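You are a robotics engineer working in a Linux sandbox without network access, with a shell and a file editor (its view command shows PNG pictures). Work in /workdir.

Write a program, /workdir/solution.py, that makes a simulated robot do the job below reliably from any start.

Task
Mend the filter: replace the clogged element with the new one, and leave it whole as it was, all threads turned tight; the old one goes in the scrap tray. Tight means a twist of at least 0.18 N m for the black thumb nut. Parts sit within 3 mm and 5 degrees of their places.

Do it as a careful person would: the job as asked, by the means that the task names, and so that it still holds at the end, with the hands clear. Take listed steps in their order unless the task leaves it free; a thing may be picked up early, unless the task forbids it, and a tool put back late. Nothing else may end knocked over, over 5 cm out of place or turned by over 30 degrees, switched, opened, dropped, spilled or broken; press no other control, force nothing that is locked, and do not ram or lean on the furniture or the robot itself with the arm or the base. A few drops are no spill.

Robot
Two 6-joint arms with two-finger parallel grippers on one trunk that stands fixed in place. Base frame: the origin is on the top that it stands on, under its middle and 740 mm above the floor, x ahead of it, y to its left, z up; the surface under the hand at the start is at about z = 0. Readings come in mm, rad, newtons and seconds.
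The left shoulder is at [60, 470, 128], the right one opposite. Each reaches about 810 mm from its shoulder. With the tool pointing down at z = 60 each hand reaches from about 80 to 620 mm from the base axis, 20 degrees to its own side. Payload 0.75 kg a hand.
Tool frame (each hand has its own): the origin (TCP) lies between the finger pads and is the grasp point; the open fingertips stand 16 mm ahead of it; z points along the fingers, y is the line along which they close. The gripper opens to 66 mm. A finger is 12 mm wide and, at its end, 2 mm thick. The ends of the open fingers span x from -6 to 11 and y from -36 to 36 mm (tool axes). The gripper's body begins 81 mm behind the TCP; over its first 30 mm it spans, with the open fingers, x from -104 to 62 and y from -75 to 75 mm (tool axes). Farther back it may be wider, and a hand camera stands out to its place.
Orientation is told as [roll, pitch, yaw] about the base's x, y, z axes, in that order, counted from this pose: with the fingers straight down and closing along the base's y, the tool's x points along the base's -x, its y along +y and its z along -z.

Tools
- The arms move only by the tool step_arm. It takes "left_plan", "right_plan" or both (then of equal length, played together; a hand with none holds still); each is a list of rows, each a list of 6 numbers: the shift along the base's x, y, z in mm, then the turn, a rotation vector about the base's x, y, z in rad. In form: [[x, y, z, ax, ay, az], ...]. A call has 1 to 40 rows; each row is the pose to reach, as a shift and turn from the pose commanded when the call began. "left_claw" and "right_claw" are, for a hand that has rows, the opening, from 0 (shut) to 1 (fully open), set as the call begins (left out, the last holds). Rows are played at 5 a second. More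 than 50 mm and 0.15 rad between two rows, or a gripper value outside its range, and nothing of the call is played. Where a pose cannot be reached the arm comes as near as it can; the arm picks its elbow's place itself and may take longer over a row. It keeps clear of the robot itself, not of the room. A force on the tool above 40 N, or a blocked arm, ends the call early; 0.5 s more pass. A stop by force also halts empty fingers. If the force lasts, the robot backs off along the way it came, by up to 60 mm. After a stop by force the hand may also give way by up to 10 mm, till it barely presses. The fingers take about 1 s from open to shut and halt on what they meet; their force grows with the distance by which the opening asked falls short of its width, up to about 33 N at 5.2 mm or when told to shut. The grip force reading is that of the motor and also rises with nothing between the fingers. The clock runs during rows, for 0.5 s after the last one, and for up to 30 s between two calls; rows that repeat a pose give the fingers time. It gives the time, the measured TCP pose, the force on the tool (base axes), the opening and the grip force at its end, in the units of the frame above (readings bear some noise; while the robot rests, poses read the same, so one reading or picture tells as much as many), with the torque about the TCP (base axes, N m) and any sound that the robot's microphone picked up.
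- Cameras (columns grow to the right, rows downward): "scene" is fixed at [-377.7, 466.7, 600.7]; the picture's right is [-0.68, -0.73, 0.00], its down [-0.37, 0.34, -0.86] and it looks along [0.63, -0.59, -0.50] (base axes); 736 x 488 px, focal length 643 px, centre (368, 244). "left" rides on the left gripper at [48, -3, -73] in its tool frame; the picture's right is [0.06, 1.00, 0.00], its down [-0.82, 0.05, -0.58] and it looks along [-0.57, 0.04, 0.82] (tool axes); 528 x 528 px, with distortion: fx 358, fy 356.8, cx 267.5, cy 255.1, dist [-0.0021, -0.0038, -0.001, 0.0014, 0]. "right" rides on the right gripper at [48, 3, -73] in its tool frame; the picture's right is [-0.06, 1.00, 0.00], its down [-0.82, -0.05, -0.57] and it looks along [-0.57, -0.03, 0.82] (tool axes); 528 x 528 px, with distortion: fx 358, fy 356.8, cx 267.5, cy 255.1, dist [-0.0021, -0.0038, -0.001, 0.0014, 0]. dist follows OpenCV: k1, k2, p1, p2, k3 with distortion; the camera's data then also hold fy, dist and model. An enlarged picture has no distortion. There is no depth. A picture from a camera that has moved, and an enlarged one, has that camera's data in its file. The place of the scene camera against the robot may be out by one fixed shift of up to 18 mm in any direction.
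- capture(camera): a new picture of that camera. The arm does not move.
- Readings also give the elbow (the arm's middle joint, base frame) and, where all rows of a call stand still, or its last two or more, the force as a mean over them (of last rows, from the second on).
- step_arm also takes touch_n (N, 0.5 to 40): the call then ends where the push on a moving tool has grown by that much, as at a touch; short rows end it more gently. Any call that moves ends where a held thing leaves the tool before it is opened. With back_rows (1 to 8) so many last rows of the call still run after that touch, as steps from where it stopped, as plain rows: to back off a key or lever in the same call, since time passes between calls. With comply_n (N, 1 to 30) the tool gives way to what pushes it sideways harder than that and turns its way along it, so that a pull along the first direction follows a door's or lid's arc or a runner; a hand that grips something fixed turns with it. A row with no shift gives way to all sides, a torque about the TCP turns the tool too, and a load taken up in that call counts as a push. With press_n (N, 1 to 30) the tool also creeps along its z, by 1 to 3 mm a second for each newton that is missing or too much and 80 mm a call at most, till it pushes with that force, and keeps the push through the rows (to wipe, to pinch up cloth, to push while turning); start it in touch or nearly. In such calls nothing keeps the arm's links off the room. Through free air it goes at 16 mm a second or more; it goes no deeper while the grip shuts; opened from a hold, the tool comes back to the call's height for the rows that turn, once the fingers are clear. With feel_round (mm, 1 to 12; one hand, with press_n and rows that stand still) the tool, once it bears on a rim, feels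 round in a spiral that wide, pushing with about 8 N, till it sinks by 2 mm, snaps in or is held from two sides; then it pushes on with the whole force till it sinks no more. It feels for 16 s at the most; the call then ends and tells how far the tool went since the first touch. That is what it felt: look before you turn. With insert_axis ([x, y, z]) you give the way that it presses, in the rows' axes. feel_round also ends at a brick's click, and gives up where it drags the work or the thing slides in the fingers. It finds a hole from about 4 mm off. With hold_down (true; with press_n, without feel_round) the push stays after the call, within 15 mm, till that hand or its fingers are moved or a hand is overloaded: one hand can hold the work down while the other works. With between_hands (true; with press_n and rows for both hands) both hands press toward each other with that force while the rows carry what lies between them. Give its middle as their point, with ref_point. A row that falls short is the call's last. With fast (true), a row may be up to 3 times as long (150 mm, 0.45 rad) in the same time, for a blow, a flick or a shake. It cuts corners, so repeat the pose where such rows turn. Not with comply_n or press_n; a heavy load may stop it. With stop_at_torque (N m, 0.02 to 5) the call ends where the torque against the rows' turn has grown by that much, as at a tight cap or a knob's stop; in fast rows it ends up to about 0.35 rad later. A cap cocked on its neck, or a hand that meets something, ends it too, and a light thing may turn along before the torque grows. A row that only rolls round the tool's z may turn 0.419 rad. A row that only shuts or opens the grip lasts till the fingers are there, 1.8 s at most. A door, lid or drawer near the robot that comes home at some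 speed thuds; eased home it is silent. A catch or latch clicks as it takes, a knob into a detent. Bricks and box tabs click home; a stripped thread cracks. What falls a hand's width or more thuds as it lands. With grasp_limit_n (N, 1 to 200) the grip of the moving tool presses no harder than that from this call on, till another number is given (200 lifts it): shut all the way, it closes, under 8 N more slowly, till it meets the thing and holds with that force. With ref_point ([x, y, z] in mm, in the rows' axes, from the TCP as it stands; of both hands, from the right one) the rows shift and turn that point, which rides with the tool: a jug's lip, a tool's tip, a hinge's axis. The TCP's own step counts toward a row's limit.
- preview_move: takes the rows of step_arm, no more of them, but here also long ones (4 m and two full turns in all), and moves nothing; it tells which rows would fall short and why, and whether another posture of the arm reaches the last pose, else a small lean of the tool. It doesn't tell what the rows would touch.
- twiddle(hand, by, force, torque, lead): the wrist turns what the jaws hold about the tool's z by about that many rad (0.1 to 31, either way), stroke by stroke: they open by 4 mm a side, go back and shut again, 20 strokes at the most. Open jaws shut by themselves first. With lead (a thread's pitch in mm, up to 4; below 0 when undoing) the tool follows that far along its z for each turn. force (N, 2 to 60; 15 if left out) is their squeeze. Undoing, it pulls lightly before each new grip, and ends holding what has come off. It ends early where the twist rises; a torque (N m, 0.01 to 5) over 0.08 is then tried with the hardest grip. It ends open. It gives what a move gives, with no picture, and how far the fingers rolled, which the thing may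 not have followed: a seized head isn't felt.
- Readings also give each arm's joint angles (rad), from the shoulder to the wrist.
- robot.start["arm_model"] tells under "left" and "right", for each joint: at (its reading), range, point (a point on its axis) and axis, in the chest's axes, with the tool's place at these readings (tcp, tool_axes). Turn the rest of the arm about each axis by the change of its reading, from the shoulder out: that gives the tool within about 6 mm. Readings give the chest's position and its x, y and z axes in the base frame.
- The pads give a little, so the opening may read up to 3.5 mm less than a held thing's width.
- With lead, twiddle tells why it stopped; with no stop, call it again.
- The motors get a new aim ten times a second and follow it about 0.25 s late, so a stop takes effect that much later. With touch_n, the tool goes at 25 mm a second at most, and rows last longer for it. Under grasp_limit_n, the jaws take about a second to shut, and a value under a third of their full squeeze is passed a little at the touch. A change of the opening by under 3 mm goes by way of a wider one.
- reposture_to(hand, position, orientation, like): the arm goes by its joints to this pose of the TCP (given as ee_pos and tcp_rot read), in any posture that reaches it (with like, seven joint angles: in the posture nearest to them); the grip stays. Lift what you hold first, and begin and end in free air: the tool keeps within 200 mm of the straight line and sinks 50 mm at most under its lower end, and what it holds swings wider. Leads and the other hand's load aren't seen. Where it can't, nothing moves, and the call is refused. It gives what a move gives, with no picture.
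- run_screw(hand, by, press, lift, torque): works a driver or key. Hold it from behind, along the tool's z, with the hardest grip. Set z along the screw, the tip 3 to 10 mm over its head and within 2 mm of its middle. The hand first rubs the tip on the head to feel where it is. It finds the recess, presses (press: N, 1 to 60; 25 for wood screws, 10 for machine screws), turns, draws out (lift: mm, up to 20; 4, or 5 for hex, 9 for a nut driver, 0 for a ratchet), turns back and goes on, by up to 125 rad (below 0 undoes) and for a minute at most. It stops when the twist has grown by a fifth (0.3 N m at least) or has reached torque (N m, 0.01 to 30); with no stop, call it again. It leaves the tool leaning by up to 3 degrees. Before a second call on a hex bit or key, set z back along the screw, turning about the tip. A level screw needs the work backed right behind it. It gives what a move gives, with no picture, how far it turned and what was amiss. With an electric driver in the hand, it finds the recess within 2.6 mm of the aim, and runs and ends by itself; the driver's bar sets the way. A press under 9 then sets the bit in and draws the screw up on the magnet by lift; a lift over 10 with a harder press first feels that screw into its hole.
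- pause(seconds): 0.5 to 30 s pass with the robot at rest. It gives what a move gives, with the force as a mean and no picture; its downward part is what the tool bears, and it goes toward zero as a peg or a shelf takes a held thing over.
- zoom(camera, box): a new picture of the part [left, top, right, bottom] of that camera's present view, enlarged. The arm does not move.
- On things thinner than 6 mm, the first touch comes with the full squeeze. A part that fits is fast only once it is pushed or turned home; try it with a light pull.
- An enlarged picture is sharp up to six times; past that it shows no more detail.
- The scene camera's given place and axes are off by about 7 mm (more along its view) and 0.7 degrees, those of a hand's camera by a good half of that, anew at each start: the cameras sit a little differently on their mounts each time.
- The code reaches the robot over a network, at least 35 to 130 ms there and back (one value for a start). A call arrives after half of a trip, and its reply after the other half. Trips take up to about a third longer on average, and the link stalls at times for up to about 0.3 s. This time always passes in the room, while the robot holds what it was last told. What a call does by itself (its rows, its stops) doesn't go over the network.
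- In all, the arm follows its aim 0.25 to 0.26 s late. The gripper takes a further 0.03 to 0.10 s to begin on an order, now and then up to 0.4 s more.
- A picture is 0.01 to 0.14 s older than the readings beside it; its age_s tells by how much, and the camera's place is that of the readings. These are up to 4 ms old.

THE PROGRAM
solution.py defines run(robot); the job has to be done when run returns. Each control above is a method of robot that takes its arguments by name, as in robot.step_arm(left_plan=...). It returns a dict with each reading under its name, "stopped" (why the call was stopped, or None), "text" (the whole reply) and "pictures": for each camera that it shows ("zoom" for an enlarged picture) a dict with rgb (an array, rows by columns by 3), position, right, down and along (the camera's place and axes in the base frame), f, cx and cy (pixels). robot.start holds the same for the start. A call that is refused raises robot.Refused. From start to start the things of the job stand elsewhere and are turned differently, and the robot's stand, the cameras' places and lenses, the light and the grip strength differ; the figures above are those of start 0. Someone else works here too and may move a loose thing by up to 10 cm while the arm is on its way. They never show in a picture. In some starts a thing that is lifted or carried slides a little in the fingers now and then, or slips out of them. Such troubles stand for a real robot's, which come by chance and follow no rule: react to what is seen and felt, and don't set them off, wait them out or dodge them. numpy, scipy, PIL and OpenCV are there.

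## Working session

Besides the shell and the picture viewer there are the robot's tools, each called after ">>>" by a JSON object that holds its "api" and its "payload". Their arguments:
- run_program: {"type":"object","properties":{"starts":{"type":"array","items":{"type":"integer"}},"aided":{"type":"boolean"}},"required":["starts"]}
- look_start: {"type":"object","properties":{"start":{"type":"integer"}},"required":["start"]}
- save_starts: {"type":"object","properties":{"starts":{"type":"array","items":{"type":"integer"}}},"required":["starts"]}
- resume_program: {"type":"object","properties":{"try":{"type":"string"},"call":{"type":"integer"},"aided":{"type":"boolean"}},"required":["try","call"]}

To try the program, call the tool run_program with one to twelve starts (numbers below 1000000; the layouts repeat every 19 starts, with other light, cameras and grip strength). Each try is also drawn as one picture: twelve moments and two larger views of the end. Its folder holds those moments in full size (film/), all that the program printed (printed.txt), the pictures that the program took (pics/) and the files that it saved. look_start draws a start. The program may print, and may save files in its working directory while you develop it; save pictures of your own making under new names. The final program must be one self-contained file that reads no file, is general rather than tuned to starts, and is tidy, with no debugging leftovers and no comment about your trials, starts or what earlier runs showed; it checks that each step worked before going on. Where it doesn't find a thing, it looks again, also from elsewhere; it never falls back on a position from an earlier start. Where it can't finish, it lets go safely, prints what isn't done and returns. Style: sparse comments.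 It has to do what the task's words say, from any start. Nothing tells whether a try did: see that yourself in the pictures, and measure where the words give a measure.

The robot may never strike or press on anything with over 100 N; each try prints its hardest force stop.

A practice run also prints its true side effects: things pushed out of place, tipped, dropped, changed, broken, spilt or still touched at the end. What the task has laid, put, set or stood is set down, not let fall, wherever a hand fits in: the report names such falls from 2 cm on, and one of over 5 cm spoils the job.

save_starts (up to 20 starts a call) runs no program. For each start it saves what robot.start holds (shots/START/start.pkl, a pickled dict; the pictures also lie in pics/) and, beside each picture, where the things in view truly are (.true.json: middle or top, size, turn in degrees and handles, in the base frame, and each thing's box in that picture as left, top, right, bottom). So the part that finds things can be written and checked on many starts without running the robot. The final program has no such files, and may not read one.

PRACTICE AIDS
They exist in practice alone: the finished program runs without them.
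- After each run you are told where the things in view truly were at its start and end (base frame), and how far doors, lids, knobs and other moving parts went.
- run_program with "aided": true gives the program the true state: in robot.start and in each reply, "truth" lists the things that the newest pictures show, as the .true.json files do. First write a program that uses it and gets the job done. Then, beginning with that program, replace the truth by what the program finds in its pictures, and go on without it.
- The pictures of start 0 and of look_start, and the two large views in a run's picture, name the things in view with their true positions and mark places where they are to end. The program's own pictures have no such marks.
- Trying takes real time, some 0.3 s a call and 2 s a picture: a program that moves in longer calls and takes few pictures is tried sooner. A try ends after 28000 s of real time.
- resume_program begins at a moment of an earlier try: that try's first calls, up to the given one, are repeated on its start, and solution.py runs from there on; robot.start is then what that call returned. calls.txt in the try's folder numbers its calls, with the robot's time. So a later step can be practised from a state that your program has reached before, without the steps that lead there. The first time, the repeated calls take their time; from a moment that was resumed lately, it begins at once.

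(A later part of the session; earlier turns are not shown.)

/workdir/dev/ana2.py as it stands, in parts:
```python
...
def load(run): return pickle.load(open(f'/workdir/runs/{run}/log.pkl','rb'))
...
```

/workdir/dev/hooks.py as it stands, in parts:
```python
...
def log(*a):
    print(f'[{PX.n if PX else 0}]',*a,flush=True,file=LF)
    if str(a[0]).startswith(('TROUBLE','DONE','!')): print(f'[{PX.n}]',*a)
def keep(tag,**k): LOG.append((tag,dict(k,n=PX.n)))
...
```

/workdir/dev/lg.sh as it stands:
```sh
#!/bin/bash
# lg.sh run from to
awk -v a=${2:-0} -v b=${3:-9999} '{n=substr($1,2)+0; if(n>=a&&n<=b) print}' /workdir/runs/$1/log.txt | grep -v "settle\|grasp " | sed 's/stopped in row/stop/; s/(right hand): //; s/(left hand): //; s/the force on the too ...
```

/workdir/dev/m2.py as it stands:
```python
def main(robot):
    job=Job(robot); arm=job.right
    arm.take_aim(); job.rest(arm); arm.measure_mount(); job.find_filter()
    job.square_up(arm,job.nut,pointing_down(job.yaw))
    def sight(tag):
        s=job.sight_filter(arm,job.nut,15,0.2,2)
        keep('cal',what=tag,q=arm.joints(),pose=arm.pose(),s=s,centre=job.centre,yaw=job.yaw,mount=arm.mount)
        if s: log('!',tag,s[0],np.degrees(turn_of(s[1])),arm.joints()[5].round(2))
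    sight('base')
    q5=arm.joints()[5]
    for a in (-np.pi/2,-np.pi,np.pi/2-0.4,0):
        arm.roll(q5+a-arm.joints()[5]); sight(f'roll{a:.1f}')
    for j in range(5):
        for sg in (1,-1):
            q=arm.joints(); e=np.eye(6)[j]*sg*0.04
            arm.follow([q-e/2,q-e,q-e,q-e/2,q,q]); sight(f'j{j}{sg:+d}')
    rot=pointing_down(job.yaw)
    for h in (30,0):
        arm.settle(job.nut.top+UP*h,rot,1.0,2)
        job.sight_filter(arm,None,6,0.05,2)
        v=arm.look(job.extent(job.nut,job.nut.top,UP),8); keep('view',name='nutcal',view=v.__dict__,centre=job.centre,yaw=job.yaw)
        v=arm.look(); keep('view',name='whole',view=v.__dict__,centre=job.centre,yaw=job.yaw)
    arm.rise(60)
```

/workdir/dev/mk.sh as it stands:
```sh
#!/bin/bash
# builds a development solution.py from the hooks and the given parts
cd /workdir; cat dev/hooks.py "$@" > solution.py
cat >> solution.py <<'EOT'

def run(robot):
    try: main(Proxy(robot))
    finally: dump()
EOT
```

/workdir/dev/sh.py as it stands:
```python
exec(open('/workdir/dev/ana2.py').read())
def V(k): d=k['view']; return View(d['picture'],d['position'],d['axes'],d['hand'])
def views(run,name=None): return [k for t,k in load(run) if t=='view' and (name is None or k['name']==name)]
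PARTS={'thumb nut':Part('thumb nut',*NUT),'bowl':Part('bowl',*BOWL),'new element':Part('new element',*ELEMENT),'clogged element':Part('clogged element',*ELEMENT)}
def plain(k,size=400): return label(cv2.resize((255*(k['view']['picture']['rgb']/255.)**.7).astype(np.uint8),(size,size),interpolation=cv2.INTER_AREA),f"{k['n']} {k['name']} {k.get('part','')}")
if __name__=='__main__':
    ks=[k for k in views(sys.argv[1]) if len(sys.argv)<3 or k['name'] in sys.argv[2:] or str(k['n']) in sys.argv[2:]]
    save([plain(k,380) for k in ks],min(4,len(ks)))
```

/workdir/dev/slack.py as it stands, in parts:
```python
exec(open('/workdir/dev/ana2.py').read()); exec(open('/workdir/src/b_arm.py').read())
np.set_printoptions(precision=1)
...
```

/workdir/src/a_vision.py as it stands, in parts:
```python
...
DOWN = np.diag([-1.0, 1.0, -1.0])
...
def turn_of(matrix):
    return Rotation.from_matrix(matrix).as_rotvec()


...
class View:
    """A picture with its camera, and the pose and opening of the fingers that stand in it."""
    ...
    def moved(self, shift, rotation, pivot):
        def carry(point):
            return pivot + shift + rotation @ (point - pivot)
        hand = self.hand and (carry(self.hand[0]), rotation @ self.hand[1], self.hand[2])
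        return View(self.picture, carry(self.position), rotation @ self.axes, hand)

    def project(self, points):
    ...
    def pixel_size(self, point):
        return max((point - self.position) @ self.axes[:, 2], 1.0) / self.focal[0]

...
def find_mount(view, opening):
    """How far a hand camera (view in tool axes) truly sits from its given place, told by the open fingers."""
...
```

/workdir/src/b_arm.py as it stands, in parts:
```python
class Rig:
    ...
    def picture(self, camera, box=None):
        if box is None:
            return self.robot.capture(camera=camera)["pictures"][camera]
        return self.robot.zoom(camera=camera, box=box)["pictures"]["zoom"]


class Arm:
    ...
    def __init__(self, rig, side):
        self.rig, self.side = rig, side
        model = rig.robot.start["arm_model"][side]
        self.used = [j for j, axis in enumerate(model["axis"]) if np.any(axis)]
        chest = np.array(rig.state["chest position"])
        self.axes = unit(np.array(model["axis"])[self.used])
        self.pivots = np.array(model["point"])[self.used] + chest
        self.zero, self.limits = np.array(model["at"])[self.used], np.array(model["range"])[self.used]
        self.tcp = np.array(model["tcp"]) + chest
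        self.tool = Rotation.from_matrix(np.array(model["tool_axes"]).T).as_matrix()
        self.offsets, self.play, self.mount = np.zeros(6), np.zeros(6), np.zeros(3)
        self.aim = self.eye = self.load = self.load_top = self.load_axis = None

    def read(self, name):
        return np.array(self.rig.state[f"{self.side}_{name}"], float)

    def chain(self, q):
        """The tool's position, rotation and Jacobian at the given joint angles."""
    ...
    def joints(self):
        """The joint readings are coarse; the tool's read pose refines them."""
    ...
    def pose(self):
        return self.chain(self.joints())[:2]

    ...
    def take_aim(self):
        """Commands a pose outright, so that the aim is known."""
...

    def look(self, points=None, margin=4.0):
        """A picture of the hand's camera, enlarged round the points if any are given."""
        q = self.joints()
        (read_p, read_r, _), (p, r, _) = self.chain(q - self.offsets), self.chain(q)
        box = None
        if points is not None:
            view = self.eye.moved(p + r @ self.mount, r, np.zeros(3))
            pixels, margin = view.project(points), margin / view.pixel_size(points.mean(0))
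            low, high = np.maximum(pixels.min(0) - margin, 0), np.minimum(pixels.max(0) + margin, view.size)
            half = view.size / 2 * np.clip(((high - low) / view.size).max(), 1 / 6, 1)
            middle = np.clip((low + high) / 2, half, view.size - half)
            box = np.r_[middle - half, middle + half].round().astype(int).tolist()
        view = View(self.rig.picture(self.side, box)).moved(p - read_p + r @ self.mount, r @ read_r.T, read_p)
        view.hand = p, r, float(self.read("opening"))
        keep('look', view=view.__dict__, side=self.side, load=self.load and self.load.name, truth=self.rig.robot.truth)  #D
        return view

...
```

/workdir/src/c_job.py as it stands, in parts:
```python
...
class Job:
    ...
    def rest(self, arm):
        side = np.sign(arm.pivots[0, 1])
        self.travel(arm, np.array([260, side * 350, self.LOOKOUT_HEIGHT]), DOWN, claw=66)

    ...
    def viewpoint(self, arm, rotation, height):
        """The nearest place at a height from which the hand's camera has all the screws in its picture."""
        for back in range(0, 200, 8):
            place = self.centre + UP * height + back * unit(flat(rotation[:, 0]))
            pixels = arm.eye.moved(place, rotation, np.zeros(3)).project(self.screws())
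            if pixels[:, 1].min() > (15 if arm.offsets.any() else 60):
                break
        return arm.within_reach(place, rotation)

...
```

```bash
cd /workdir && tail -4 runs/022_start0/log.txt; tail -4 runs/022_start7/log.txt; python3 - <<'EOF'
import pickle,numpy as np
np.set_printoptions(suppress=True,linewidth=200,precision=2)
for r in ('022_start0','022_start7'):
    L=[k for t,k in pickle.load(open(f'runs/{r}/log.pkl','rb')) if t in('step_arm','reposture_to')]
    for k in L[-3:]:
        print(r,k['n'],k['res']['stopped'],k['res']['right_ee_pos'],k['res']['left_ee_pos'],k['res']['right_joint angles'], np.array(k['args'].get('right_plan',[[0]]))[-1])
    print(L[-1]['res']['text'][:900])
EOF
grep -n "" runs/022_start3/log.txt | tail -8; for s in 4 6 7 10; do dev/lg.sh 021_start$s | grep -B7 -A5 "touched" | grep -v "^--\|>>\|turned" | cut -c1-160; echo; done
```

```text
[10]    mark thumb nut [-0.4   0.07  0.16] 0.84
[10]    filter 5 [ 0.02 -0.    0.5 ] [ 0.06 -0.01  0.  ] 0.04
[10] ! base [ 0.02 -0.    0.5 ] [ 0.06 -0.01  0.  ] 1.21
[11] >> step_arm {} -> stopped in row 5 (right hand): the arm was blocked (hand on the other arm); the commanded pose  []
[3] mount right [ 8.71 -2.71 -8.46] 1.0
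[5] nut? [421.51 -72.3  135.  ] 0.67
[5] nut? [ 381.51 -142.3   135.  ] 0.52
022_start0 6 None [214.2, -17.0, 210.5] [268.0, 105.6, 283.9] [1.241, 0.435, 0.0, 1.019, 0.002, 1.688, 1.241] [-26.64  23.71 -76.19   0.    -0.     0.  ]
022_start0 8 None [208.4, -10.9, 190.3] [268.0, 105.6, 283.8] [1.286, 0.466, 0.0, 1.037, -0.07, 1.663, 1.229] [ -4.4    5.74 -20.03  -0.05  -0.06   0.05]
022_start0 11 stopped in row 5 (right hand): the arm was blocked (hand on the other arm); the commanded pose is now the measured one [261.2, -34.4, 188.7] [274.9, 119.0, 290.2] [1.173, 0.469, 0.0, 1.037, -0.086, 1.679, 0.08] [-0.11  0.1  -0.01 -0.1   0.06  1.57]
t: 13.9
left_ee_pos: [274.9, 119.0, 290.2]
left_tcp_rot: [0.026, 0.011, 0.019]
left_ft_force: [-0.7, 3.7, 0.1]
left_moment: [0.16, -0.01, 0.02]
left_opening: 65.9
left_gripper_force: 0.0
left_joint angles: [1.023, 0.241, 0.0, 1.044, -0.003, 1.885, 1.04]
left_elbow: [126.6, 361.7, 400.3]
right_ee_pos: [261.2, -34.4, 188.7]
right_tcp_rot: [-0.089, 0.037, 1.084]
right_ft_force: [-1.4, -4.6, -2.8]
right_moment: [0.1, -0.11, 0.02]
right_opening: 65.9
right_gripper_force: 0.1
right_joint angles: [1.173, 0.469, 0.0, 1.037, -0.086, 1.679, 0.08]
right_elbow: [131.2, -297.0, 369.8]
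right joints allow a turn about the tool's z of: [2.967, -3.142]
chest position: [-0.1, 0.1, 128.0]
chest axes: [[1.0, 0.0, 0.0], [0.0, 1.0, 0.0], [0.0, 0.0, 1.0]]
stops so far: 1
stopped in row 5 (right hand): the arm was blocked (hand on the other arm); the commanded pose is now the measured one
022_start7 1 None [369.3, -330.6, 285.2] [284.5, 46.5, 283.9] [0.424, -0.042, 0.0, 1.429, 0.0, 1.768, 0.424] [0]
022_start7 2 None [259.7, -349.2, 286.4] [284.5, 46.5, 283.8] [0.545, -0.4, 0.0, 1.775, 0.0, 1.761, 0.545] [-111.33  -20.15   -2.84    0.     -0.      0.  ]
022_start7 4 None [278.1, -66.5, 293.2] [323.0, 76.6, 293.4] [1.084, 0.456, 0.0, 0.698, -0.021, 1.993, 1.255] [-18.4  310.86   1.19   0.     0.01   0.  ]
t: 7.6
left_ee_pos: [323.0, 76.6, 293.4]
left_tcp_rot: [0.017, -0.009, 0.082]
left_ft_force: [1.5, 25.9, 2.3]
left_moment: [-2.99, 0.0, -0.22]
left_opening: 66.0
left_gripper_force: 0.1
left_joint angles: [0.988, 0.576, 0.0, 0.487, -0.017, 2.089, 1.059]
left_elbow: [178.0, 290.3, 346.1]
right_ee_pos: [278.1, -66.5, 293.2]
right_tcp_rot: [-0.01, -0.018, -0.18]
right_ft_force: [-3.7, -35.2, -4.6]
right_moment: [3.02, 0.06, -0.79]
right_opening: 65.9
right_gripper_force: 0.1
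right_joint angles: [1.084, 0.456, 0.0, 0.698, -0.021, 1.993, 1.255]
right_elbow: [145.6, -306.9, 369.3]
right joints allow a turn about the tool's z of: [1.745, -0.349]
chest position: [-0.1, -0.1, 128.0]
chest axes: [[1.0, 0.0, 0.0], [0.0, 1.0, 0.0], [0.0, 0.0, 1.0]]
53:[39]       settle [-0.59 -1.37 -3.21] [-0.41 -0.03 -0.15]
54:[40]       settle [ 0.32 -0.18  1.74] [-0.28 -0.11  0.11]
55:[41]    filter 4 [-0.47 -0.04  0.3 ] [0.05 0.03 0.04] 0.03
56:[44]       settle [0.37 0.96 1.65] [ 0.08  0.21 -0.03]
57:[45]       settle [-0.38 -0.05  3.38] [-0.04  0.3  -0.02]
58:[46]       settle [-0.32  0.33  2.44] [0.15 0.   0.01]
59:[47]       settle [-0.3   0.55  1.25] [ 0.29 -0.07  0.02]
60:[48]    filter 4 [-0.68  0.32  0.31] [-0.   -0.    0.08] 0.02
[200] spy thumb nut [ 210.29 -134.28 19.63] 0.97 T[ 214 -137 10] tilt 0 yaw -152.0
[205] filter 4 [-0.11 -0.1 -0.2 ] [-0.06 0.05 -0.01] 0.07
[206] load thumb nut [ 1.79 -0.1 -0.31] [-0.45 0.67] 0.94 world [151.06 -10.9 153.47] T[155 -12 152] tilt 1 yaw -154.0
[208] screws 0
[209] load thumb nut [ 1.35 1.11 -0.31] [-0.43 -0.15] 0.93 world [154.06 -9.55 153.71] T[154 -11 152] tilt 1 yaw 72.0
[218] aimed [ 0.54 0.55 130.44] tilt [-0.23 -0.23] q5 -2.59 F [1.5 2.9 1. ] [ 0.01 -0.06 -0.02] 27.9 T[152 -11 138] tilt 1 yaw 72.0 t 361.6
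[220] touched 124.9 [ -2.37 -0.47 143.65] tilt [-0.57 -0.5 ] q5 -2.59 F [-0.9 -2.5 -1.9] [ 0.06 -0.06 -0.04] 27.9 T[150 -12 133] tilt 1 yaw 72.0 t 364.6
[223] pulled [ -1.93 -0.84 146.61] tilt [-0.5 -0.38] q5 2.61 F [ 0.4 -0.6 -4.8] [ 0.19 0. -0.01] 27.9 T[151 -13 136] tilt 1 yaw 134.0 t 369.9
[226] filter 4 [0.12 0.07 0.32] [-0.02 0.01 -0.02] 0.06
[227] load thumb nut [ 1.04 -0.24 -0.38] [-0.68 0.52] 0.96 world [151.59 -10.48 157.66] T[156 -11 156] tilt 0 yaw -153.0
[229] filter 2 [ 0.28 -0.16 0.13] [-0.03 -0.04 -0.05] 3.48
[230] load thumb nut [ 0.94 1.26 -0.4 ] [-0.29 0.2 ] 0.92 world [154.23 -10.2 158.17] T[154 -12 157] tilt 2 yaw 73.0
[233] aimed [ -0.24 -0.06 129.21] tilt [-0.36 -0.36] q5 -2.6 F [-0.1 -3.7 0. ] [ 0.23 0.06 -0.03] 27.9 T[151 -11 138] tilt 1 yaw 73.0 t 382.0
[235] touched 124.2 [ -1.58 0.98 142.77] tilt [-0.28 -0.45] q5 -2.6 F [-0.3 1.5 -0.4] [-0.06 -0.08 -0.03] 27.9 T[151 -10 133] tilt 1 yaw 73.0 t 384.8
[238] pulled [ 1.09 2.08 141.9 ] tilt [ 0.1 -0.02] q5 2.6 F [ 0.2 0.2 -20. ] [0.26 0.03 0.02] 27.9 T[155 -10 131] tilt 0 yaw 134.0 t 390.1
[244] gripped [ -1.43 -2.28 140.74] tilt [-0.09 -0.61] q5 -2.6 F [ 1.1 4.8 -0.3] [0.02 0. 0.05] 28.2 T[155 -10 131] tilt 0 yaw 136.0 t 399.2
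[250] gripped [ 0.59 -0.18 141.5 ] tilt [0.42 0.3 ] q5 -2.6 F [-1.4 -1.8 -2.7] [ 0.34 0.08 -0.01] 28.1 T[155 -10 131] tilt 0 yaw -163.0 t 415.5

[191] spy thumb nut [ 185.37 -108.76 18.37] 0.94 T[ 191 -116 10] tilt 0 yaw -124.0
[196] filter 4 [ 0.18 0.38 -1.46] [ 0.02 -0.01 0.28] 0.13
[197] load thumb nut [ 0.83 0.07 -1.7 ] [0.59 0.18] 0.95 world [ 96.8 -6.46 157.62] T[105 -11 156] tilt 0 yaw -102.0
[199] filter 2 [ 0.31 1.06 -0.12] [ 0.14 -0.02 0.09] 0.83
[200] load thumb nut [ 0.92 -0.93 -2.03] [1.23 0.27] 0.97 world [ 97.46 -4.63 157.11] T[103 -11 156] tilt 0 yaw 130.0
[202] aimed [ -0.17 -0.29 131.41] tilt [1.09 0.79] q5 -2.59 F [ 1.6 11.8 0.5] [0.06 0.09 0. ] 28.8 T[103 -13 139] tilt 1 yaw 130.0 t 326.1
[204] touched 124.4 [ -0.42 -4.75 141.34] tilt [1.04 0.15] q5 -2.59 F [ 0. -4.6 -2.8] [ 0.2 0.05 -0.03] 28.8 T[103 -16 133] tilt 1 yaw 130.0 t 329.1
[207] pulled [ -0.66 2.53 139.51] tilt [1.2 1.84] q5 2.6 F [ 0.8 6.9 -15.7] [ 0.3 -0.06 -0.04] 28.0 T[105 -10 131] tilt 0 yaw -163.0 t 334.4
[212] gripped [ 0.5 -0.86 139.8 ] tilt [0.38 0.31] q5 -2.61 F [-0.9 -9. -0.9] [ 0.21 -0.12 0.01] 28.2 T[105 -10 131] tilt 0 yaw -162.0 t 342.7
[217] gripped [ -0.14 -1.1 138.9 ] tilt [-0.08 -0.07] q5 -2.6 F [ 0.2 -4.8 -0.3] [ 0.21 -0.03 0.01] 28.4 T[105 -10 130] tilt 0 yaw -98.0 t 356.1

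[194] spy thumb nut [ 253.88 -143.54 19.52] 0.96 T[ 255 -152 10] tilt 0 yaw -112.0
[200] filter 4 [-0.22 0.34 -0.35] [0. 0.02 0.02] 0.06
[201] load thumb nut [ 1.92 0.25 -0.28] [0.43 0.07] 0.93 world [154.94 -53.1 156.94] T[158 -60 156] tilt 1 yaw -94.0
[203] filter 3 [ 0.56 -0.25 0.13] [-0.09 -0.12 -0.15] 0.15
[204] load thumb nut [ 1.26 -1.21 -0.71] [ 0.48 -0.1 ] 0.98 world [155.53 -51.04 157.01] T[157 -60 156] tilt 1 yaw 130.0
[211] aimed [ 0.32 -0.06 128.7 ] tilt [0.62 0.34] q5 -2.58 F [-0.6 -2. 0.3] [-0.25 -0.03 -0.02] 28.1 T[155 -63 137] tilt 1 yaw 130.0 t 346.1
[213] touched 124.1 [ -0.38 -1.55 142.41] tilt [0.46 0.6 ] q5 -2.58 F [ 1.3 2.2 -0.1] [-0.06 0.06 -0.01] 28.1 T[154 -63 132] tilt 1 yaw 130.0 t 349.1
[216] pulled [ -0.33 0.88 140.25] tilt [0.81 1.09] q5 2.62 F [ 0.8 2.7 -19.5] [ 0.3 -0.09 0.06] 28.2 T[155 -60 131] tilt 0 yaw -165.0 t 354.5
[221] gripped [ -1.73 -0.72 140.58] tilt [0.07 0.23] q5 -2.61 F [-1.8 -4.6 0.7] [ 0.15 -0.09 0.06] 28.1 T[155 -60 131] tilt 0 yaw -165.0 t 362.9
[230] gripped [ -1.96 -0.7 139.32] tilt [-0.41 -0.19] q5 -2.6 F [0.3 3.2 0.7] [-0.06 0.05 0.03] 28.5 T[155 -60 130] tilt 0 yaw -102.0 t 379.9

[208] spy thumb nut [ 253.98 -147.12 19.78] 0.96 T[ 255 -136 10] tilt 0 yaw -138.0
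[213] filter 4 [-0.19 -0.47 -0.44] [-0.01 0.01 0.03] 0.06
[214] load thumb nut [-0.24 -0.08 -0.43] [0.16 0.21] 0.93 world [210.93 -16.96 154.31] T[206 -9 153] tilt 0 yaw -93.0
[216] screws 0
[217] load thumb nut [-0.45 -1.48 -0.65] [ 0.42 -0.41] 0.96 world [209.62 -15.62 154.29] T[203 -10 153] tilt 1 yaw 130.0
[226] aimed [ 0.54 0.64 131.33] tilt [0.35 1.18] q5 -2.61 F [3.2 7.6 0.8] [-0.24 -0.02 -0.02] 27.9 T[205 -11 140] tilt 1 yaw 130.0 t 382.0
[228] touched 124.1 [ 1.2 -0.82 142.42] tilt [0.13 1.06] q5 -2.61 F [1.4 3.6 0.5] [-0.2 0.03 0.02] 27.9 T[205 -10 132] tilt 0 yaw 130.0 t 385.8
[231] pulled [ -0.05 -0.17 141.02] tilt [0.29 1.4 ] q5 2.59 F [ -1.5 -2.9 -21.2] [ 0.26 -0.15 0. ] 27.9 T[205 -10 131] tilt 0 yaw -167.0 t 391.1
[236] gripped [ -0.12 -1.15 141.15] tilt [0.08 0.33] q5 -2.6 F [-1.2 -6. 2.5] [0.2 0.22 0.01] 27.9 T[205 -10 131] tilt 0 yaw -166.0 t 399.2
[240] gripped [ 0.33 -0.62 138.96] tilt [0.23 0.15] q5 -2.6 F [0.6 1.1 3.7] [0.13 0.25 0.05] 28.3 T[205 -10 130] tilt 0 yaw -103.0 t 412.1
```

```bash
cd /workdir && python3 - <<'EOF'
import pickle,numpy as np
np.set_printoptions(suppress=True,linewidth=200,precision=3)
for r,a,b in (('021_start4',203,232),('021_start7',199,205),('021_start10',211,218),('020_start0',90,100),('020_start0',198,204)):
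    L=[(t,k) for t,k in pickle.load(open(f'runs/{r}/log.pkl','rb')) if t in('step_arm','reposture_to','zoom','capture')]
    for t,k in L:
        if a<=k['n']<=b:
            s=k['res']; print(r,k['n'],t,s.get('t'),s.get('right_ee_pos'),s.get('right_tcp_rot'),s.get('right_joint angles'), len(k['args'].get('right_plan',[])))
    print()
print([k for t,k in L if t=='zoom'][0]['res']['text'])
EOF
```

```text
021_start4 203 step_arm 346.7 [210.2, -136.0, 161.9] [0.03, 0.021, 0.085] [1.129, 0.037, 0.0, 1.751, 0.035, 1.342, 1.037] 8
021_start4 204 step_arm 349.1 [152.4, -11.2, 165.2] [0.015, 0.033, 0.045] [1.356, 0.382, 0.0, 1.253, 0.037, 1.499, 1.309] 9
021_start4 205 zoom None None None None 0
021_start4 206 zoom None None None None 0
021_start4 207 step_arm 352.2 [151.8, -10.4, 165.4] [-0.035, -0.013, -2.325] [1.358, 0.384, 0.0, 1.248, 0.037, 1.501, -2.602] 11
021_start4 208 zoom None None None None 0
021_start4 209 zoom None None None None 0
021_start4 210 step_arm 353.7 [148.2, -9.7, 154.6] [-0.045, -0.018, -2.323] [1.361, 0.387, 0.0, 1.281, 0.047, 1.464, -2.606] 3
021_start4 211 step_arm 354.7 [148.6, -11.0, 150.3] [-0.04, -0.019, -2.33] [1.361, 0.387, 0.0, 1.295, 0.044, 1.454, -2.599] 2
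021_start4 212 step_arm 355.7 [149.3, -11.2, 147.9] [-0.038, -0.018, -2.33] [1.361, 0.387, 0.0, 1.304, 0.042, 1.443, -2.599] 2
021_start4 213 step_arm 356.6 [148.1, -12.1, 147.9] [-0.04, -0.024, -2.33] [1.361, 0.387, 0.0, 1.304, 0.047, 1.45, -2.599] 2
021_start4 214 step_arm 357.6 [148.4, -10.9, 149.6] [-0.042, -0.021, -2.33] [1.361, 0.387, 0.0, 1.299, 0.047, 1.45, -2.599] 2
021_start4 215 step_arm 358.6 [148.7, -9.4, 151.6] [-0.045, -0.014, -2.33] [1.361, 0.387, 0.0, 1.292, 0.045, 1.45, -2.599] 2
021_start4 216 step_arm 359.6 [150.8, -10.2, 151.6] [-0.035, -0.012, -2.327] [1.361, 0.387, 0.0, 1.29, 0.037, 1.456, -2.601] 2
021_start4 217 step_arm 360.6 [149.5, -10.2, 151.7] [-0.04, -0.016, -2.327] [1.361, 0.387, 0.0, 1.29, 0.042, 1.456, -2.602] 2
021_start4 218 step_arm 361.6 [149.5, -10.1, 151.7] [-0.04, -0.016, -2.327] [1.361, 0.387, 0.0, 1.29, 0.042, 1.456, -2.602] 2
021_start4 219 step_arm 363.8 [148.6, -10.7, 146.2] [-0.042, -0.023, -2.326] [1.361, 0.391, 0.0, 1.304, 0.047, 1.443, -2.602] 10
021_start4 220 reposture_to 364.6 [148.4, -10.9, 146.3] [-0.042, -0.023, -2.326] [1.361, 0.391, 0.0, 1.304, 0.047, 1.445, -2.602] 0
021_start4 221 step_arm 365.3 [148.6, -10.2, 145.8] [-0.044, -0.019, -2.326] [1.361, 0.391, 0.0, 1.306, 0.047, 1.44, -2.602] 1
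021_start4 222 step_arm 368.7 [148.7, -10.1, 146.0] [-0.035, 0.031, -1.241] [1.36, 0.389, 0.0, 1.307, 0.047, 1.436, 2.595] 14
021_start4 223 step_arm 369.9 [148.8, -11.3, 149.2] [-0.037, 0.028, -1.243] [1.36, 0.386, 0.0, 1.3, 0.047, 1.45, 2.595] 3
021_start4 224 step_arm 370.7 [148.7, -11.0, 164.4] [-0.037, 0.028, -1.243] [1.36, 0.38, 0.0, 1.258, 0.047, 1.496, 2.599] 1
021_start4 225 step_arm 375.3 [152.2, -10.8, 169.6] [0.024, 0.022, 0.035] [1.36, 0.374, 0.0, 1.251, 0.028, 1.497, 1.323] 20
021_start4 226 zoom None None None None 0
021_start4 227 zoom None None None None 0
021_start4 228 step_arm 378.4 [152.2, -10.8, 170.1] [-0.035, 0.002, -2.314] [1.36, 0.374, 0.0, 1.251, 0.03, 1.497, -2.613] 11
021_start4 229 zoom None None None None 0
021_start4 230 zoom None None None None 0
021_start4 231 step_arm 380.1 [151.0, -9.2, 152.1] [-0.038, -0.007, -2.313] [1.36, 0.387, 0.0, 1.288, 0.037, 1.452, -2.615] 4
021_start4 232 step_arm 381.1 [148.7, -9.7, 151.4] [-0.043, -0.019, -2.314] [1.36, 0.389, 0.0, 1.29, 0.047, 1.457, -2.615] 2

021_start7 199 step_arm 335.5 [156.9, -54.0, 164.8] [0.031, -0.042, 0.037] [1.358, 0.216, 0.0, 1.503, -0.033, 1.384, 1.325] 9
021_start7 200 zoom None None None None 0
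021_start7 201 zoom None None None None 0
021_start7 202 step_arm 338.6 [156.1, -53.7, 164.6] [0.009, 0.051, -2.337] [1.36, 0.218, 0.0, 1.501, -0.035, 1.384, -2.581] 11
021_start7 203 zoom None None None None 0
021_start7 204 zoom None None None None 0
021_start7 205 step_arm 340.3 [153.0, -55.2, 149.2] [0.014, 0.056, -2.332] [1.37, 0.218, 0.0, 1.552, -0.044, 1.332, -2.573] 4

021_start10 211 step_arm 366.7 [257.0, -145.2, 165.3] [-0.045, -0.03, -0.808] [1.033, 0.12, 0.0, 1.632, -0.016, 1.442, 1.843] 7
021_start10 212 step_arm 369.7 [211.0, -16.1, 164.5] [-0.056, 0.0, -0.03] [1.255, 0.469, 0.0, 1.117, -0.014, 1.609, 1.285] 12
021_start10 213 zoom None None None None 0
021_start10 214 zoom None None None None 0
021_start10 215 step_arm 372.7 [211.3, -15.7, 164.3] [0.04, -0.036, -2.435] [1.257, 0.471, 0.0, 1.117, -0.016, 1.606, -2.595] 11
021_start10 216 zoom None None None None 0
021_start10 217 zoom None None None None 0
021_start10 218 step_arm 374.2 [213.1, -16.0, 151.0] [0.033, -0.021, -2.429] [1.253, 0.461, 0.0, 1.176, -0.017, 1.539, -2.601] 3

020_start0 90 step_arm 159.7 [104.2, -89.0, 51.5] [-0.002, -0.047, -0.587] [1.477, 0.244, 0.0, 1.864, -0.045, 1.056, 2.084] 4
020_start0 91 step_arm 161.6 [105.9, -89.7, 166.6] [0.005, -0.056, -0.609] [1.477, 0.11, 0.0, 1.639, -0.051, 1.414, 2.093] 7
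020_start0 92 step_arm 165.6 [215.3, -11.8, 162.8] [-0.054, -0.054, 0.047] [1.272, 0.476, 0.0, 1.115, -0.068, 1.585, 1.225] 17
020_start0 93 step_arm 166.4 [214.9, -10.5, 146.7] [-0.049, -0.054, 0.053] [1.274, 0.478, 0.0, 1.162, -0.066, 1.529, 1.225] 1
020_start0 94 zoom None None None None 0
020_start0 95 step_arm 167.4 [213.3, -13.4, 144.7] [-0.065, -0.045, 0.058] [1.274, 0.48, 0.0, 1.168, -0.065, 1.539, 1.222] 2
020_start0 96 step_arm 168.4 [212.5, -11.7, 144.4] [-0.056, -0.042, 0.056] [1.274, 0.48, 0.0, 1.168, -0.059, 1.532, 1.222] 2
020_start0 97 step_arm 170.7 [213.0, -12.3, 105.4] [-0.053, -0.051, 0.068] [1.276, 0.494, 0.0, 1.278, -0.066, 1.403, 1.22] 6
020_start0 98 zoom None None None None 0
020_start0 99 step_arm 171.8 [212.4, -12.3, 101.4] [-0.053, -0.049, 0.066] [1.276, 0.497, 0.0, 1.285, -0.065, 1.393, 1.222] 2
020_start0 100 step_arm 172.7 [212.6, -13.2, 100.9] [-0.056, -0.047, 0.065] [1.274, 0.497, 0.0, 1.285, -0.065, 1.396, 1.222] 2

020_start0 198 reposture_to 329.9 [213.8, -11.3, 103.8] [-0.061, -0.037, 0.063] [1.271, 0.51, 0.0, 1.255, -0.056, 1.422, 1.216] 0
020_start0 199 step_arm 331.1 [214.1, -11.3, 103.9] [-0.061, -0.037, 0.063] [1.271, 0.51, 0.0, 1.255, -0.058, 1.422, 1.216] 2
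020_start0 200 step_arm 332.6 [214.4, -11.8, 147.5] [-0.061, -0.04, 0.056] [1.271, 0.487, 0.0, 1.147, -0.058, 1.552, 1.216] 5
020_start0 201 step_arm 333.6 [211.0, -9.4, 175.1] [-0.052, -0.049, 0.049] [1.281, 0.48, 0.0, 1.065, -0.063, 1.63, 1.23] 2
020_start0 202 zoom None None None None 0
020_start0 203 zoom None None None None 0
020_start0 204 step_arm 336.8 [111.8, -83.6, 212.5] [-0.065, -0.026, 0.735] [1.471, 0.119, 0.0, 1.475, -0.065, 1.573, 0.737] 11

2.24 times; it has an f, cx and cy of its own
```

```bash
cd /workdir && cat > /tmp/a.py <<'EOF'
import sys; sys.argv=['x']
exec(open('/workdir/dev/sh.py').read().split("if __name__")[0])
for r in ('021_start4','020_start0'):
    L=load(r); last=None; ref={}
    for t,k in L:
        if t in('step_arm','reposture_to'): last=k
        if t=='look':
            side=k['side']; s=last['res']; pic=k['view']['picture']
            R=Rotation.from_euler('xyz',s[side+'_tcp_rot']).as_matrix()@DOWN; p=np.array(s[side+'_ee_pos'])
            A=np.c_[pic['right'],pic['down'],pic['along']]
            e=(np.array(pic['position'])-p)@R; a=R.T@A
            ref.setdefault(side,(e,a))
            pl=last['args'].get(side+'_plan',[[0]*6])
            print(r,k['n'],side,k['load'],'dpos',e-ref[side][0],'drot',np.degrees(turn_of(a@ref[side][1].T)),'age',pic.get('age_s'),'rows',len(pl),np.round(np.array(pl[-1])-np.array(([[0]*6]+pl)[-2]),2)[[0,1,2,5]])
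print({a:b for a,b in pic.items() if a!='rgb'})
EOF
python3 /tmp/a.py | cut -c1-170
```

```text
021_start4 8 right None dpos [0. 0. 0.] drot [ 0. -0.  0.] age 0.026 rows 19 [-0.18  2.45 -0.   -0.  ]
021_start4 10 right None dpos [-0.29 -0.21  0.3 ] drot [-0.02  0.   -0.07] age 0.027 rows 6 [ 3.75  2.29 -5.52 -0.  ]
021_start4 12 right None dpos [-0.07  0.   -0.07] drot [ 0.    0.07 -0.09] age 0.03 rows 11 [-3.7  -0.77  1.69  0.  ]
021_start4 14 right None dpos [ 0.03 -0.14  0.23] drot [-0.02  0.01 -0.07] age 0.041 rows 5 [ 1.57  3.16 -7.89  0.  ]
021_start4 16 right None dpos [ 0.46 -0.36  0.14] drot [-0.02 -0.   -0.1 ] age 0.018 rows 8 [ 4.08 -1.51  3.31  0.  ]
021_start4 18 right None dpos [-0.26 -0.62  0.04] drot [-0.11  0.03 -0.1 ] age 0.015 rows 7 [-6.08 -0.04  0.06 -0.  ]
021_start4 20 right None dpos [-0.05  0.06  0.37] drot [-0.02  0.04 -0.03] age 0.038 rows 10 [-1.73 -4.19 -0.21 -0.  ]
021_start4 22 right None dpos [-0.13 -0.59 -0.02] drot [ 0.01  0.07 -0.08] age 0.037 rows 8 [ 5.64 -0.36 -0.01 -0.  ]
021_start4 24 right None dpos [ 0.39 -0.13  0.41] drot [-0.01  0.03 -0.06] age 0.034 rows 9 [ 2.43 -4.36 -0.02  0.  ]
021_start4 26 right None dpos [ 0.28 -0.06  0.3 ] drot [-0.06  0.03 -0.04] age 0.018 rows 22 [-0.69  1.91 -0.53  0.  ]
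021_start4 81 right thumb nut dpos [-0.58  0.21  0.91] drot [-0.08 -0.04 -0.07] age 0.026 rows 7 [ 0.16  0.03 -5.86 -0.  ]
021_start4 90 right None dpos [ 0.18 -0.16  0.07] drot [-0.09  0.04 -0.06] age 0.022 rows 1 [ -0.83  -0.91 -13.28   0.  ]
021_start4 92 right None dpos [ 0.06 -0.25  0.19] drot [-0.01  0.01 -0.03] age 0.036 rows 6 [-0.05 -0.05 -2.94 -0.  ]
021_start4 98 right bowl dpos [ 0.39 -0.34  0.38] drot [-0.02  0.02 -0.09] age 0.015 rows 7 [ 0.11 -0.06 -5.92 -0.  ]
021_start4 106 left None dpos [0. 0. 0.] drot [0. 0. 0.] age 0.026 rows 16 [-1.7  -2.26 -0.03 -0.  ]
021_start4 109 left None dpos [-1.19  0.44  0.1 ] drot [-0.07 -0.16  0.01] age 0.036 rows 24 [ 0.03 -0.11 -0.08 -0.  ]
021_start4 111 left None dpos [-1.13  0.61  0.51] drot [-0.07 -0.06 -0.04] age 0.024 rows 2 [ -0.    -1.9  -11.32  -0.01]
021_start4 114 left None dpos [-1.02  0.49  0.54] drot [-0.03 -0.08 -0.02] age 0.023 rows 6 [ 0.    0.02 -2.66  0.  ]
021_start4 123 left clogged element dpos [-1.29  0.44  0.37] drot [-0.12 -0.02 -0.03] age 0.04 rows 2 [-0.56  0.35 -8.75  0.  ]
021_start4 125 left clogged element dpos [-1.1   0.57  0.35] drot [-0.09 -0.13  0.03] age 0.049 rows 2 [14.39  4.83 -0.04 -0.  ]
021_start4 127 left clogged element dpos [-1.03  0.43  0.22] drot [-0.09 -0.14 -0.04] age 0.023 rows 6 [ 0.05  0.27 -6.33  0.  ]
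021_start4 136 right None dpos [0.49 0.06 0.25] drot [-0.02  0.04 -0.13] age 0.015 rows 20 [-1.31  1.83 -0.53  0.01]
021_start4 138 right None dpos [ 0.53 -0.25  0.42] drot [-0.06  0.05 -0.14] age 0.018 rows 8 [-0.03 -0.21 -5.15 -0.  ]
021_start4 140 right None dpos [ 0.31 -0.22  0.16] drot [-0.01  0.07 -0.14] age 0.035 rows 7 [ 0.03 -0.03 -2.26 -0.  ]
021_start4 147 right new element dpos [-0.03 -0.57  0.31] drot [-0.06  0.02 -0.14] age 0.039 rows 11 [ 1.84  2.08  0.09 -0.02]
021_start4 148 right new element dpos [-0.03 -0.47  0.21] drot [-0.06  0.02 -0.14] age 0.018 rows 11 [ 1.84  2.08  0.09 -0.02]
021_start4 157 right None dpos [ 0.08 -0.17 -0.06] drot [-0.02  0.04 -0.08] age 0.042 rows 2 [-1.92 -0.26 14.75  0.01]
021_start4 158 right None dpos [ 0.19 -0.16 -0.26] drot [-0.03  0.04 -0.08] age 0.025 rows 2 [-1.92 -0.26 14.75  0.01]
021_start4 160 right None dpos [ 0.55 -0.25  0.07] drot [-0.04 -0.02 -0.12] age 0.041 rows 12 [-0.33 -3.4   0.6   0.01]
021_start4 162 right None dpos [-0.01  0.01  0.48] drot [-0.09 -0.   -0.08] age 0.027 rows 10 [ 0.01 -0.3  -3.02 -0.02]
021_start4 166 right None dpos [ 0.12 -0.1   0.55] drot [-0.07 -0.04 -0.15] age 0.028 rows 7 [ 0.04  0.05 -2.23 -0.  ]
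021_start4 172 right bowl dpos [ 0.04 -0.27  0.23] drot [-0.04 -0.06 -0.09] age 0.024 rows 11 [0.52 4.11 0.19 0.  ]
021_start4 173 right bowl dpos [0.03 0.03 0.23] drot [-0.05 -0.06 -0.09] age 0.014 rows 11 [0.52 4.11 0.19 0.  ]
021_start4 186 right None dpos [ 0.27 -0.1  -0.21] drot [-0.07  0.01 -0.09] age 0.037 rows 2 [-1.79 -1.57 13.29  0.  ]
021_start4 188 right None dpos [ 0.3  -0.49 -0.1 ] drot [-0.12  0.05 -0.11] age 0.022 rows 2 [-0.34  0.34 12.09 -0.  ]
021_start4 190 right None dpos [ 0.03 -0.35  0.27] drot [-0.13 -0.01 -0.06] age 0.036 rows 3 [  0.53   1.82 -23.04  -0.  ]
021_start4 191 right None dpos [ 0.02 -0.35  0.47] drot [-0.12  0.   -0.06] age 0.026 rows 3 [  0.53   1.82 -23.04  -0.  ]
021_start4 193 right None dpos [ 0.31 -0.23  0.07] drot [ 0.01 -0.   -0.08] age 0.028 rows 16 [ 0.74 -1.33  0.48  0.01]
021_start4 196 right None dpos [ 0.08 -0.02  0.53] drot [ 0.01  0.02 -0.03] age 0.016 rows 2 [  0.16   0.01 -15.79  -0.01]
021_start4 200 right None dpos [0.18 0.02 0.7 ] drot [0.01 0.02 0.02] age 0.018 rows 5 [ 0.07 -0.08 -2.87 -0.  ]
021_start4 205 right thumb nut dpos [ 0.18 -0.35  0.47] drot [-0.09 -0.03 -0.07] age 0.032 rows 9 [-2.01  4.28  0.15 -0.  ]
021_start4 206 right thumb nut dpos [ 0.19 -0.35  0.37] drot [-0.1  -0.03 -0.07] age 0.028 rows 9 [-2.01  4.28  0.15 -0.  ]
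021_start4 208 right thumb nut dpos [0.04 0.81 0.23] drot [-0.1   0.02 -0.18] age 0.025 rows 11 [ 0.03 -0.02 -0.    0.39]
021_start4 209 right thumb nut dpos [0.12 0.74 0.23] drot [-0.09  0.02 -0.19] age 0.018 rows 11 [ 0.03 -0.02 -0.    0.39]
021_start4 226 right thumb nut dpos [-0.2  -0.42  0.16] drot [-0.09  0.04 -0.06] age 0.043 rows 20 [ 0.03 -0.    0.    0.01]
021_start4 227 right thumb nut dpos [-0.2  -0.42  0.06] drot [-0.09  0.04 -0.07] age 0.033 rows 20 [ 0.03 -0.    0.    0.01]
021_start4 229 right thumb nut dpos [-0.12  0.94  0.24] drot [-0.03 -0.05 -0.21] age 0.029 rows 11 [ 0.03 -0.02 -0.    0.39]
021_start4 230 right thumb nut dpos [-0.12  0.94  0.24] drot [-0.03 -0.06 -0.21] age 0.023 rows 11 [ 0.03 -0.02 -0.    0.39]
021_start4 298 right None dpos [-0.   -0.47  0.24] drot [-0.01 -0.   -0.09] age 0.029 rows 11 [ 0.   -0.    0.03 -0.  ]
021_start4 299 right None dpos [-0.01 -0.37  0.24] drot [-0.02 -0.   -0.09] age 0.028 rows 11 [ 0.   -0.    0.03 -0.  ]
020_start0 8 right None dpos [0. 0. 0.] drot [-0. -0. -0.] age 0.026 rows 19 [-0.18  2.46 -0.    0.  ]
020_start0 10 right None dpos [-0.25  0.08  0.19] drot [-0.02 -0.01  0.02] age 0.015 rows 5 [ -1.36   4.77 -21.13  -0.  ]
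020_start0 12 right None dpos [ 0.12 -0.1   0.2 ] drot [ 0.02 -0.    0.04] age 0.035 rows 5 [ 2.11 -2.18  7.56 -0.  ]
020_start0 14 right None dpos [0.06 0.23 0.09] drot [ 0.03  0.03 -0.01] age 0.043 rows 7 [-5.97 -0.01 -0.01  0.  ]
020_start0 16 right None dpos [-0.15 -0.16  0.07] drot [ 0.07  0.03 -0.01] age 0.047 rows 10 [-1.56 -4.15 -0.1  -0.  ]
020_start0 18 right None dpos [-0.04 -0.1  -0.1 ] drot [-0.03  0.05  0.02] age 0.02 rows 8 [ 5.5  -0.51 -0.06  0.  ]
020_start0 20 right None dpos [ 0.07  0.24 -0.13] drot [ 0.04 -0.01  0.04] age 0.035 rows 9 [ 2.35 -4.48  0.05 -0.  ]
020_start0 22 right None dpos [-0.21  0.02 -0.11] drot [0.07 0.03 0.03] age 0.018 rows 21 [-0.48  2.05 -0.64  0.  ]
020_start0 85 right thumb nut dpos [ 0.33 -0.32  0.11] drot [-0.01 -0.05  0.04] age 0.025 rows 7 [-0.02  0.08 -6.25  0.  ]
020_start0 94 right None dpos [0.24 0.05 0.15] drot [ 0.   -0.02  0.08] age 0.019 rows 1 [ -3.02   0.53 -20.58   0.01]
020_start0 98 right None dpos [ 0.   -0.17  0.3 ] drot [ 0.05 -0.03  0.  ] age 0.018 rows 6 [ 0.06  0.03 -2.83  0.  ]
020_start0 106 right bowl dpos [ 0.01 -0.01  0.18] drot [ 0.02 -0.02  0.04] age 0.044 rows 7 [-0.04  0.02 -6.09  0.  ]
020_start0 114 left None dpos [0. 0. 0.] drot [0. 0. 0.] age 0.037 rows 16 [-1.72 -2.25 -0.02 -0.  ]
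020_start0 117 left None dpos [ 0.55 -1.33  0.1 ] drot [-0.13 -0.13 -0.02] age 0.043 rows 22 [ 0.07 -0.1  -0.09 -0.  ]
020_start0 120 left None dpos [ 0.51 -1.25  0.41] drot [-0.05 -0.14  0.02] age 0.041 rows 1 [ 1.07  1.98 -6.49  0.01]
020_start0 124 left None dpos [ 0.62 -1.28  0.09] drot [-0.12 -0.06 -0.06] age 0.035 rows 6 [-0.03 -0.   -2.81 -0.  ]
020_start0 131 left clogged element dpos [ 0.24 -1.15  0.03] drot [-0.13 -0.09  0.05] age 0.026 rows 2 [-0.46  0.87 -8.86 -0.  ]
020_start0 133 left clogged element dpos [ 0.52 -1.01  0.1 ] drot [-0.1  -0.13  0.06] age 0.03 rows 6 [-0.45  0.25 -6.33 -0.  ]
020_start0 141 right None dpos [ 0.17  0.59 -0.  ] drot [-0.   -0.07  0.  ] age 0.029 rows 11 [ 0.37  3.65 -1.95  0.01]
020_start0 143 right None dpos [-0.04  0.34  0.24] drot [ 0.06  0.05 -0.02] age 0.043 rows 8 [-0.64 -0.23 -5.27 -0.01]
020_start0 146 right None dpos [0.22 0.23 0.  ] drot [-0.03  0.02 -0.01] age 0.043 rows 6 [-0.1  -0.02 -2.82  0.  ]
020_start0 151 right new element dpos [-0.03 -0.01 -0.12] drot [ 0.02 -0.02 -0.01] age 0.015 rows 13 [-0.91  3.26 -0.05 -0.  ]
020_start0 152 right new element dpos [-0.03 -0.01 -0.12] drot [ 0.02 -0.02 -0.01] age 0.041 rows 13 [-0.91  3.26 -0.05 -0.  ]
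020_start0 161 right None dpos [-0.18  0.21  0.  ] drot [ 0.06 -0.06  0.  ] age 0.025 rows 2 [-1.64 -0.82 15.31 -0.01]
020_start0 162 right None dpos [-0.29  0.09 -0.19] drot [ 0.06 -0.11  0.  ] age 0.017 rows 2 [-1.64 -0.82 15.31 -0.01]
020_start0 164 right None dpos [0.04 0.36 0.36] drot [0.07 0.01 0.  ] age 0.04 rows 11 [-0.52 -3.36  0.95  0.01]
020_start0 166 right None dpos [-0.05  0.34  0.01] drot [0.06 0.01 0.01] age 0.015 rows 7 [-0.24 -0.23 -6.27 -0.02]
020_start0 168 right None dpos [-0.08  0.23 -0.12] drot [ 0.05 -0.02  0.01] age 0.017 rows 6 [-0.13  0.01 -3.02  0.  ]
020_start0 181 right bowl dpos [ 0.46  0.33 -0.15] drot [ 0.06 -0.04  0.09] age 0.047 rows 10 [ 0.86  4.12 -0.11 -0.  ]
020_start0 182 right bowl dpos [ 0.45  0.42 -0.26] drot [ 0.05 -0.04  0.09] age 0.019 rows 10 [ 0.86  4.12 -0.11 -0.  ]
020_start0 202 right None dpos [ 0.07  0.49 -0.02] drot [0.06 0.03 0.09] age 0.022 rows 2 [-1.88  0.29 13.68 -0.  ]
020_start0 203 right None dpos [ 0.06  0.48 -0.22] drot [0.05 0.02 0.09] age 0.027 rows 2 [-1.88  0.29 13.68 -0.  ]
020_start0 205 right None dpos [-0.24  0.4   0.06] drot [0.   0.05 0.02] age 0.027 rows 11 [-2.3  -1.75  0.71  0.02]
020_start0 209 right None dpos [-0.97 -0.81  0.11] drot [-0.05 -0.01  0.03] age 0.045 rows 7 [-0.07  0.04 -6.44  0.  ]
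020_start0 212 right None dpos [-1.13 -0.89 -0.01] drot [-0.1  -0.09 -0.01] age 0.047 rows 5 [-0.07  0.04 -2.9   0.  ]
020_start0 218 right thumb nut dpos [ 0.24  0.26 -0.04] drot [ 0.02 -0.02  0.08] age 0.031 rows 13 [ 0.11  0.08 -0.01 -0.  ]
020_start0 219 right thumb nut dpos [ 0.24  0.26 -0.04] drot [ 0.02 -0.03  0.09] age 0.044 rows 13 [ 0.11  0.08 -0.01 -0.  ]
020_start0 230 right thumb nut dpos [0.   0.09 0.13] drot [ 0.06 -0.03  0.03] age 0.033 rows 22 [ 0.03  0.02 -0.02  0.01]
020_start0 231 right thumb nut dpos [-0.    0.19  0.13] drot [ 0.02 -0.04  0.01] age 0.046 rows 22 [ 0.03  0.02 -0.02  0.01]
020_start0 295 right None dpos [-0.04  0.19 -0.1 ] drot [0.09 0.01 0.11] age 0.022 rows 26 [ 0.   -0.    0.11 -0.01]
020_start0 296 right None dpos [-0.04  0.19 -0.1 ] drot [0.08 0.01 0.11] age 0.02 rows 26 [ 0.   -0.    0.11 -0.01]
{'position': array([157.5,  -6.9, 264. ]), 'right': array([ 0.01,  1.  , -0.05]), 'down': array([0.79, 0.02, 0.62]), 'along': array([ 0.62, -0.05, -0.79]), 'f': 1460.3, '
```

```bash
cd /workdir && python3 - <<'EOF'
s=open('src/b_arm.py').read()
old=s[s.index("    def look("):]
new='''    def camera(self, position, rotation):
        """The camera as it stands with the hand in a pose."""
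        return self.eye.moved(position, rotation, np.zeros(3))

    def look(self, points=None, margin=4.0):
        """A picture of the hand's camera, enlarged round the points if any are given."""
        p, r = self.pose()
        camera, box = self.camera(p, r), None
        if points is not None:
            pixels, margin = camera.project(points), margin / camera.pixel_size(points.mean(0))
            low, high = np.maximum(pixels.min(0) - margin, 0), np.minimum(pixels.max(0) + margin, camera.size)
            half = camera.size / 2 * np.clip(((high - low) / camera.size).max(), 1 / 6, 1)
            middle = np.clip((low + high) / 2, half, camera.size - half)
            box = np.r_[middle - half, middle + half].round().astype(int).tolist()
        view = View(self.rig.picture(self.side, box), camera.position, camera.axes, (p, r, float(self.read("opening"))))
        keep('look', view=view.__dict__, side=self.side, load=self.load and self.load.name, truth=self.rig.robot.truth)  #D
        return view

    def measure_mount(self):
        """Finds the camera's true place on the hand."""
        p, r, _ = self.chain(self.joints() - self.offsets)
        given = View(self.rig.picture(self.side)).moved(-p, r.T, p)
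        mount, share = find_mount(given, float(self.read("opening")))
        self.eye = given.moved(mount, np.eye(3), np.zeros(3))
        log('mount', self.side, mount, round(share, 2))  #D
        keep('mount', view=given.__dict__, mount=mount, opening=float(self.read("opening")))  #D
        return share > 0.7
'''
s=s.replace(old,new).replace("self.offsets, self.play, self.mount = np.zeros(6), np.zeros(6), np.zeros(3)","self.offsets, self.play = np.zeros(6), np.zeros(6)")
open('src/b_arm.py','w').write(s)
s=open('src/c_job.py').read()
s=s.replace("arm.eye.moved(place, rotation, np.zeros(3)).project","arm.camera(place, rotation).project")
open('src/c_job.py','w').write(s)
s=open('dev/m2.py').read()
s=s.replace("arm.take_aim(); job.rest(arm)","job.left.take_aim(); job.rest(job.left); arm.take_aim(); job.rest(arm)").replace(",mount=arm.mount","")
a=s.index("    for j in range(5):"); b=s.index("    rot=pointing_down")
s=s[:a]+s[b:]
open('dev/m2.py','w').write(s)
EOF
dev/mk.sh src/a_vision.py src/b_arm.py src/c_job.py dev/m2.py
```

```text
(no output)
```

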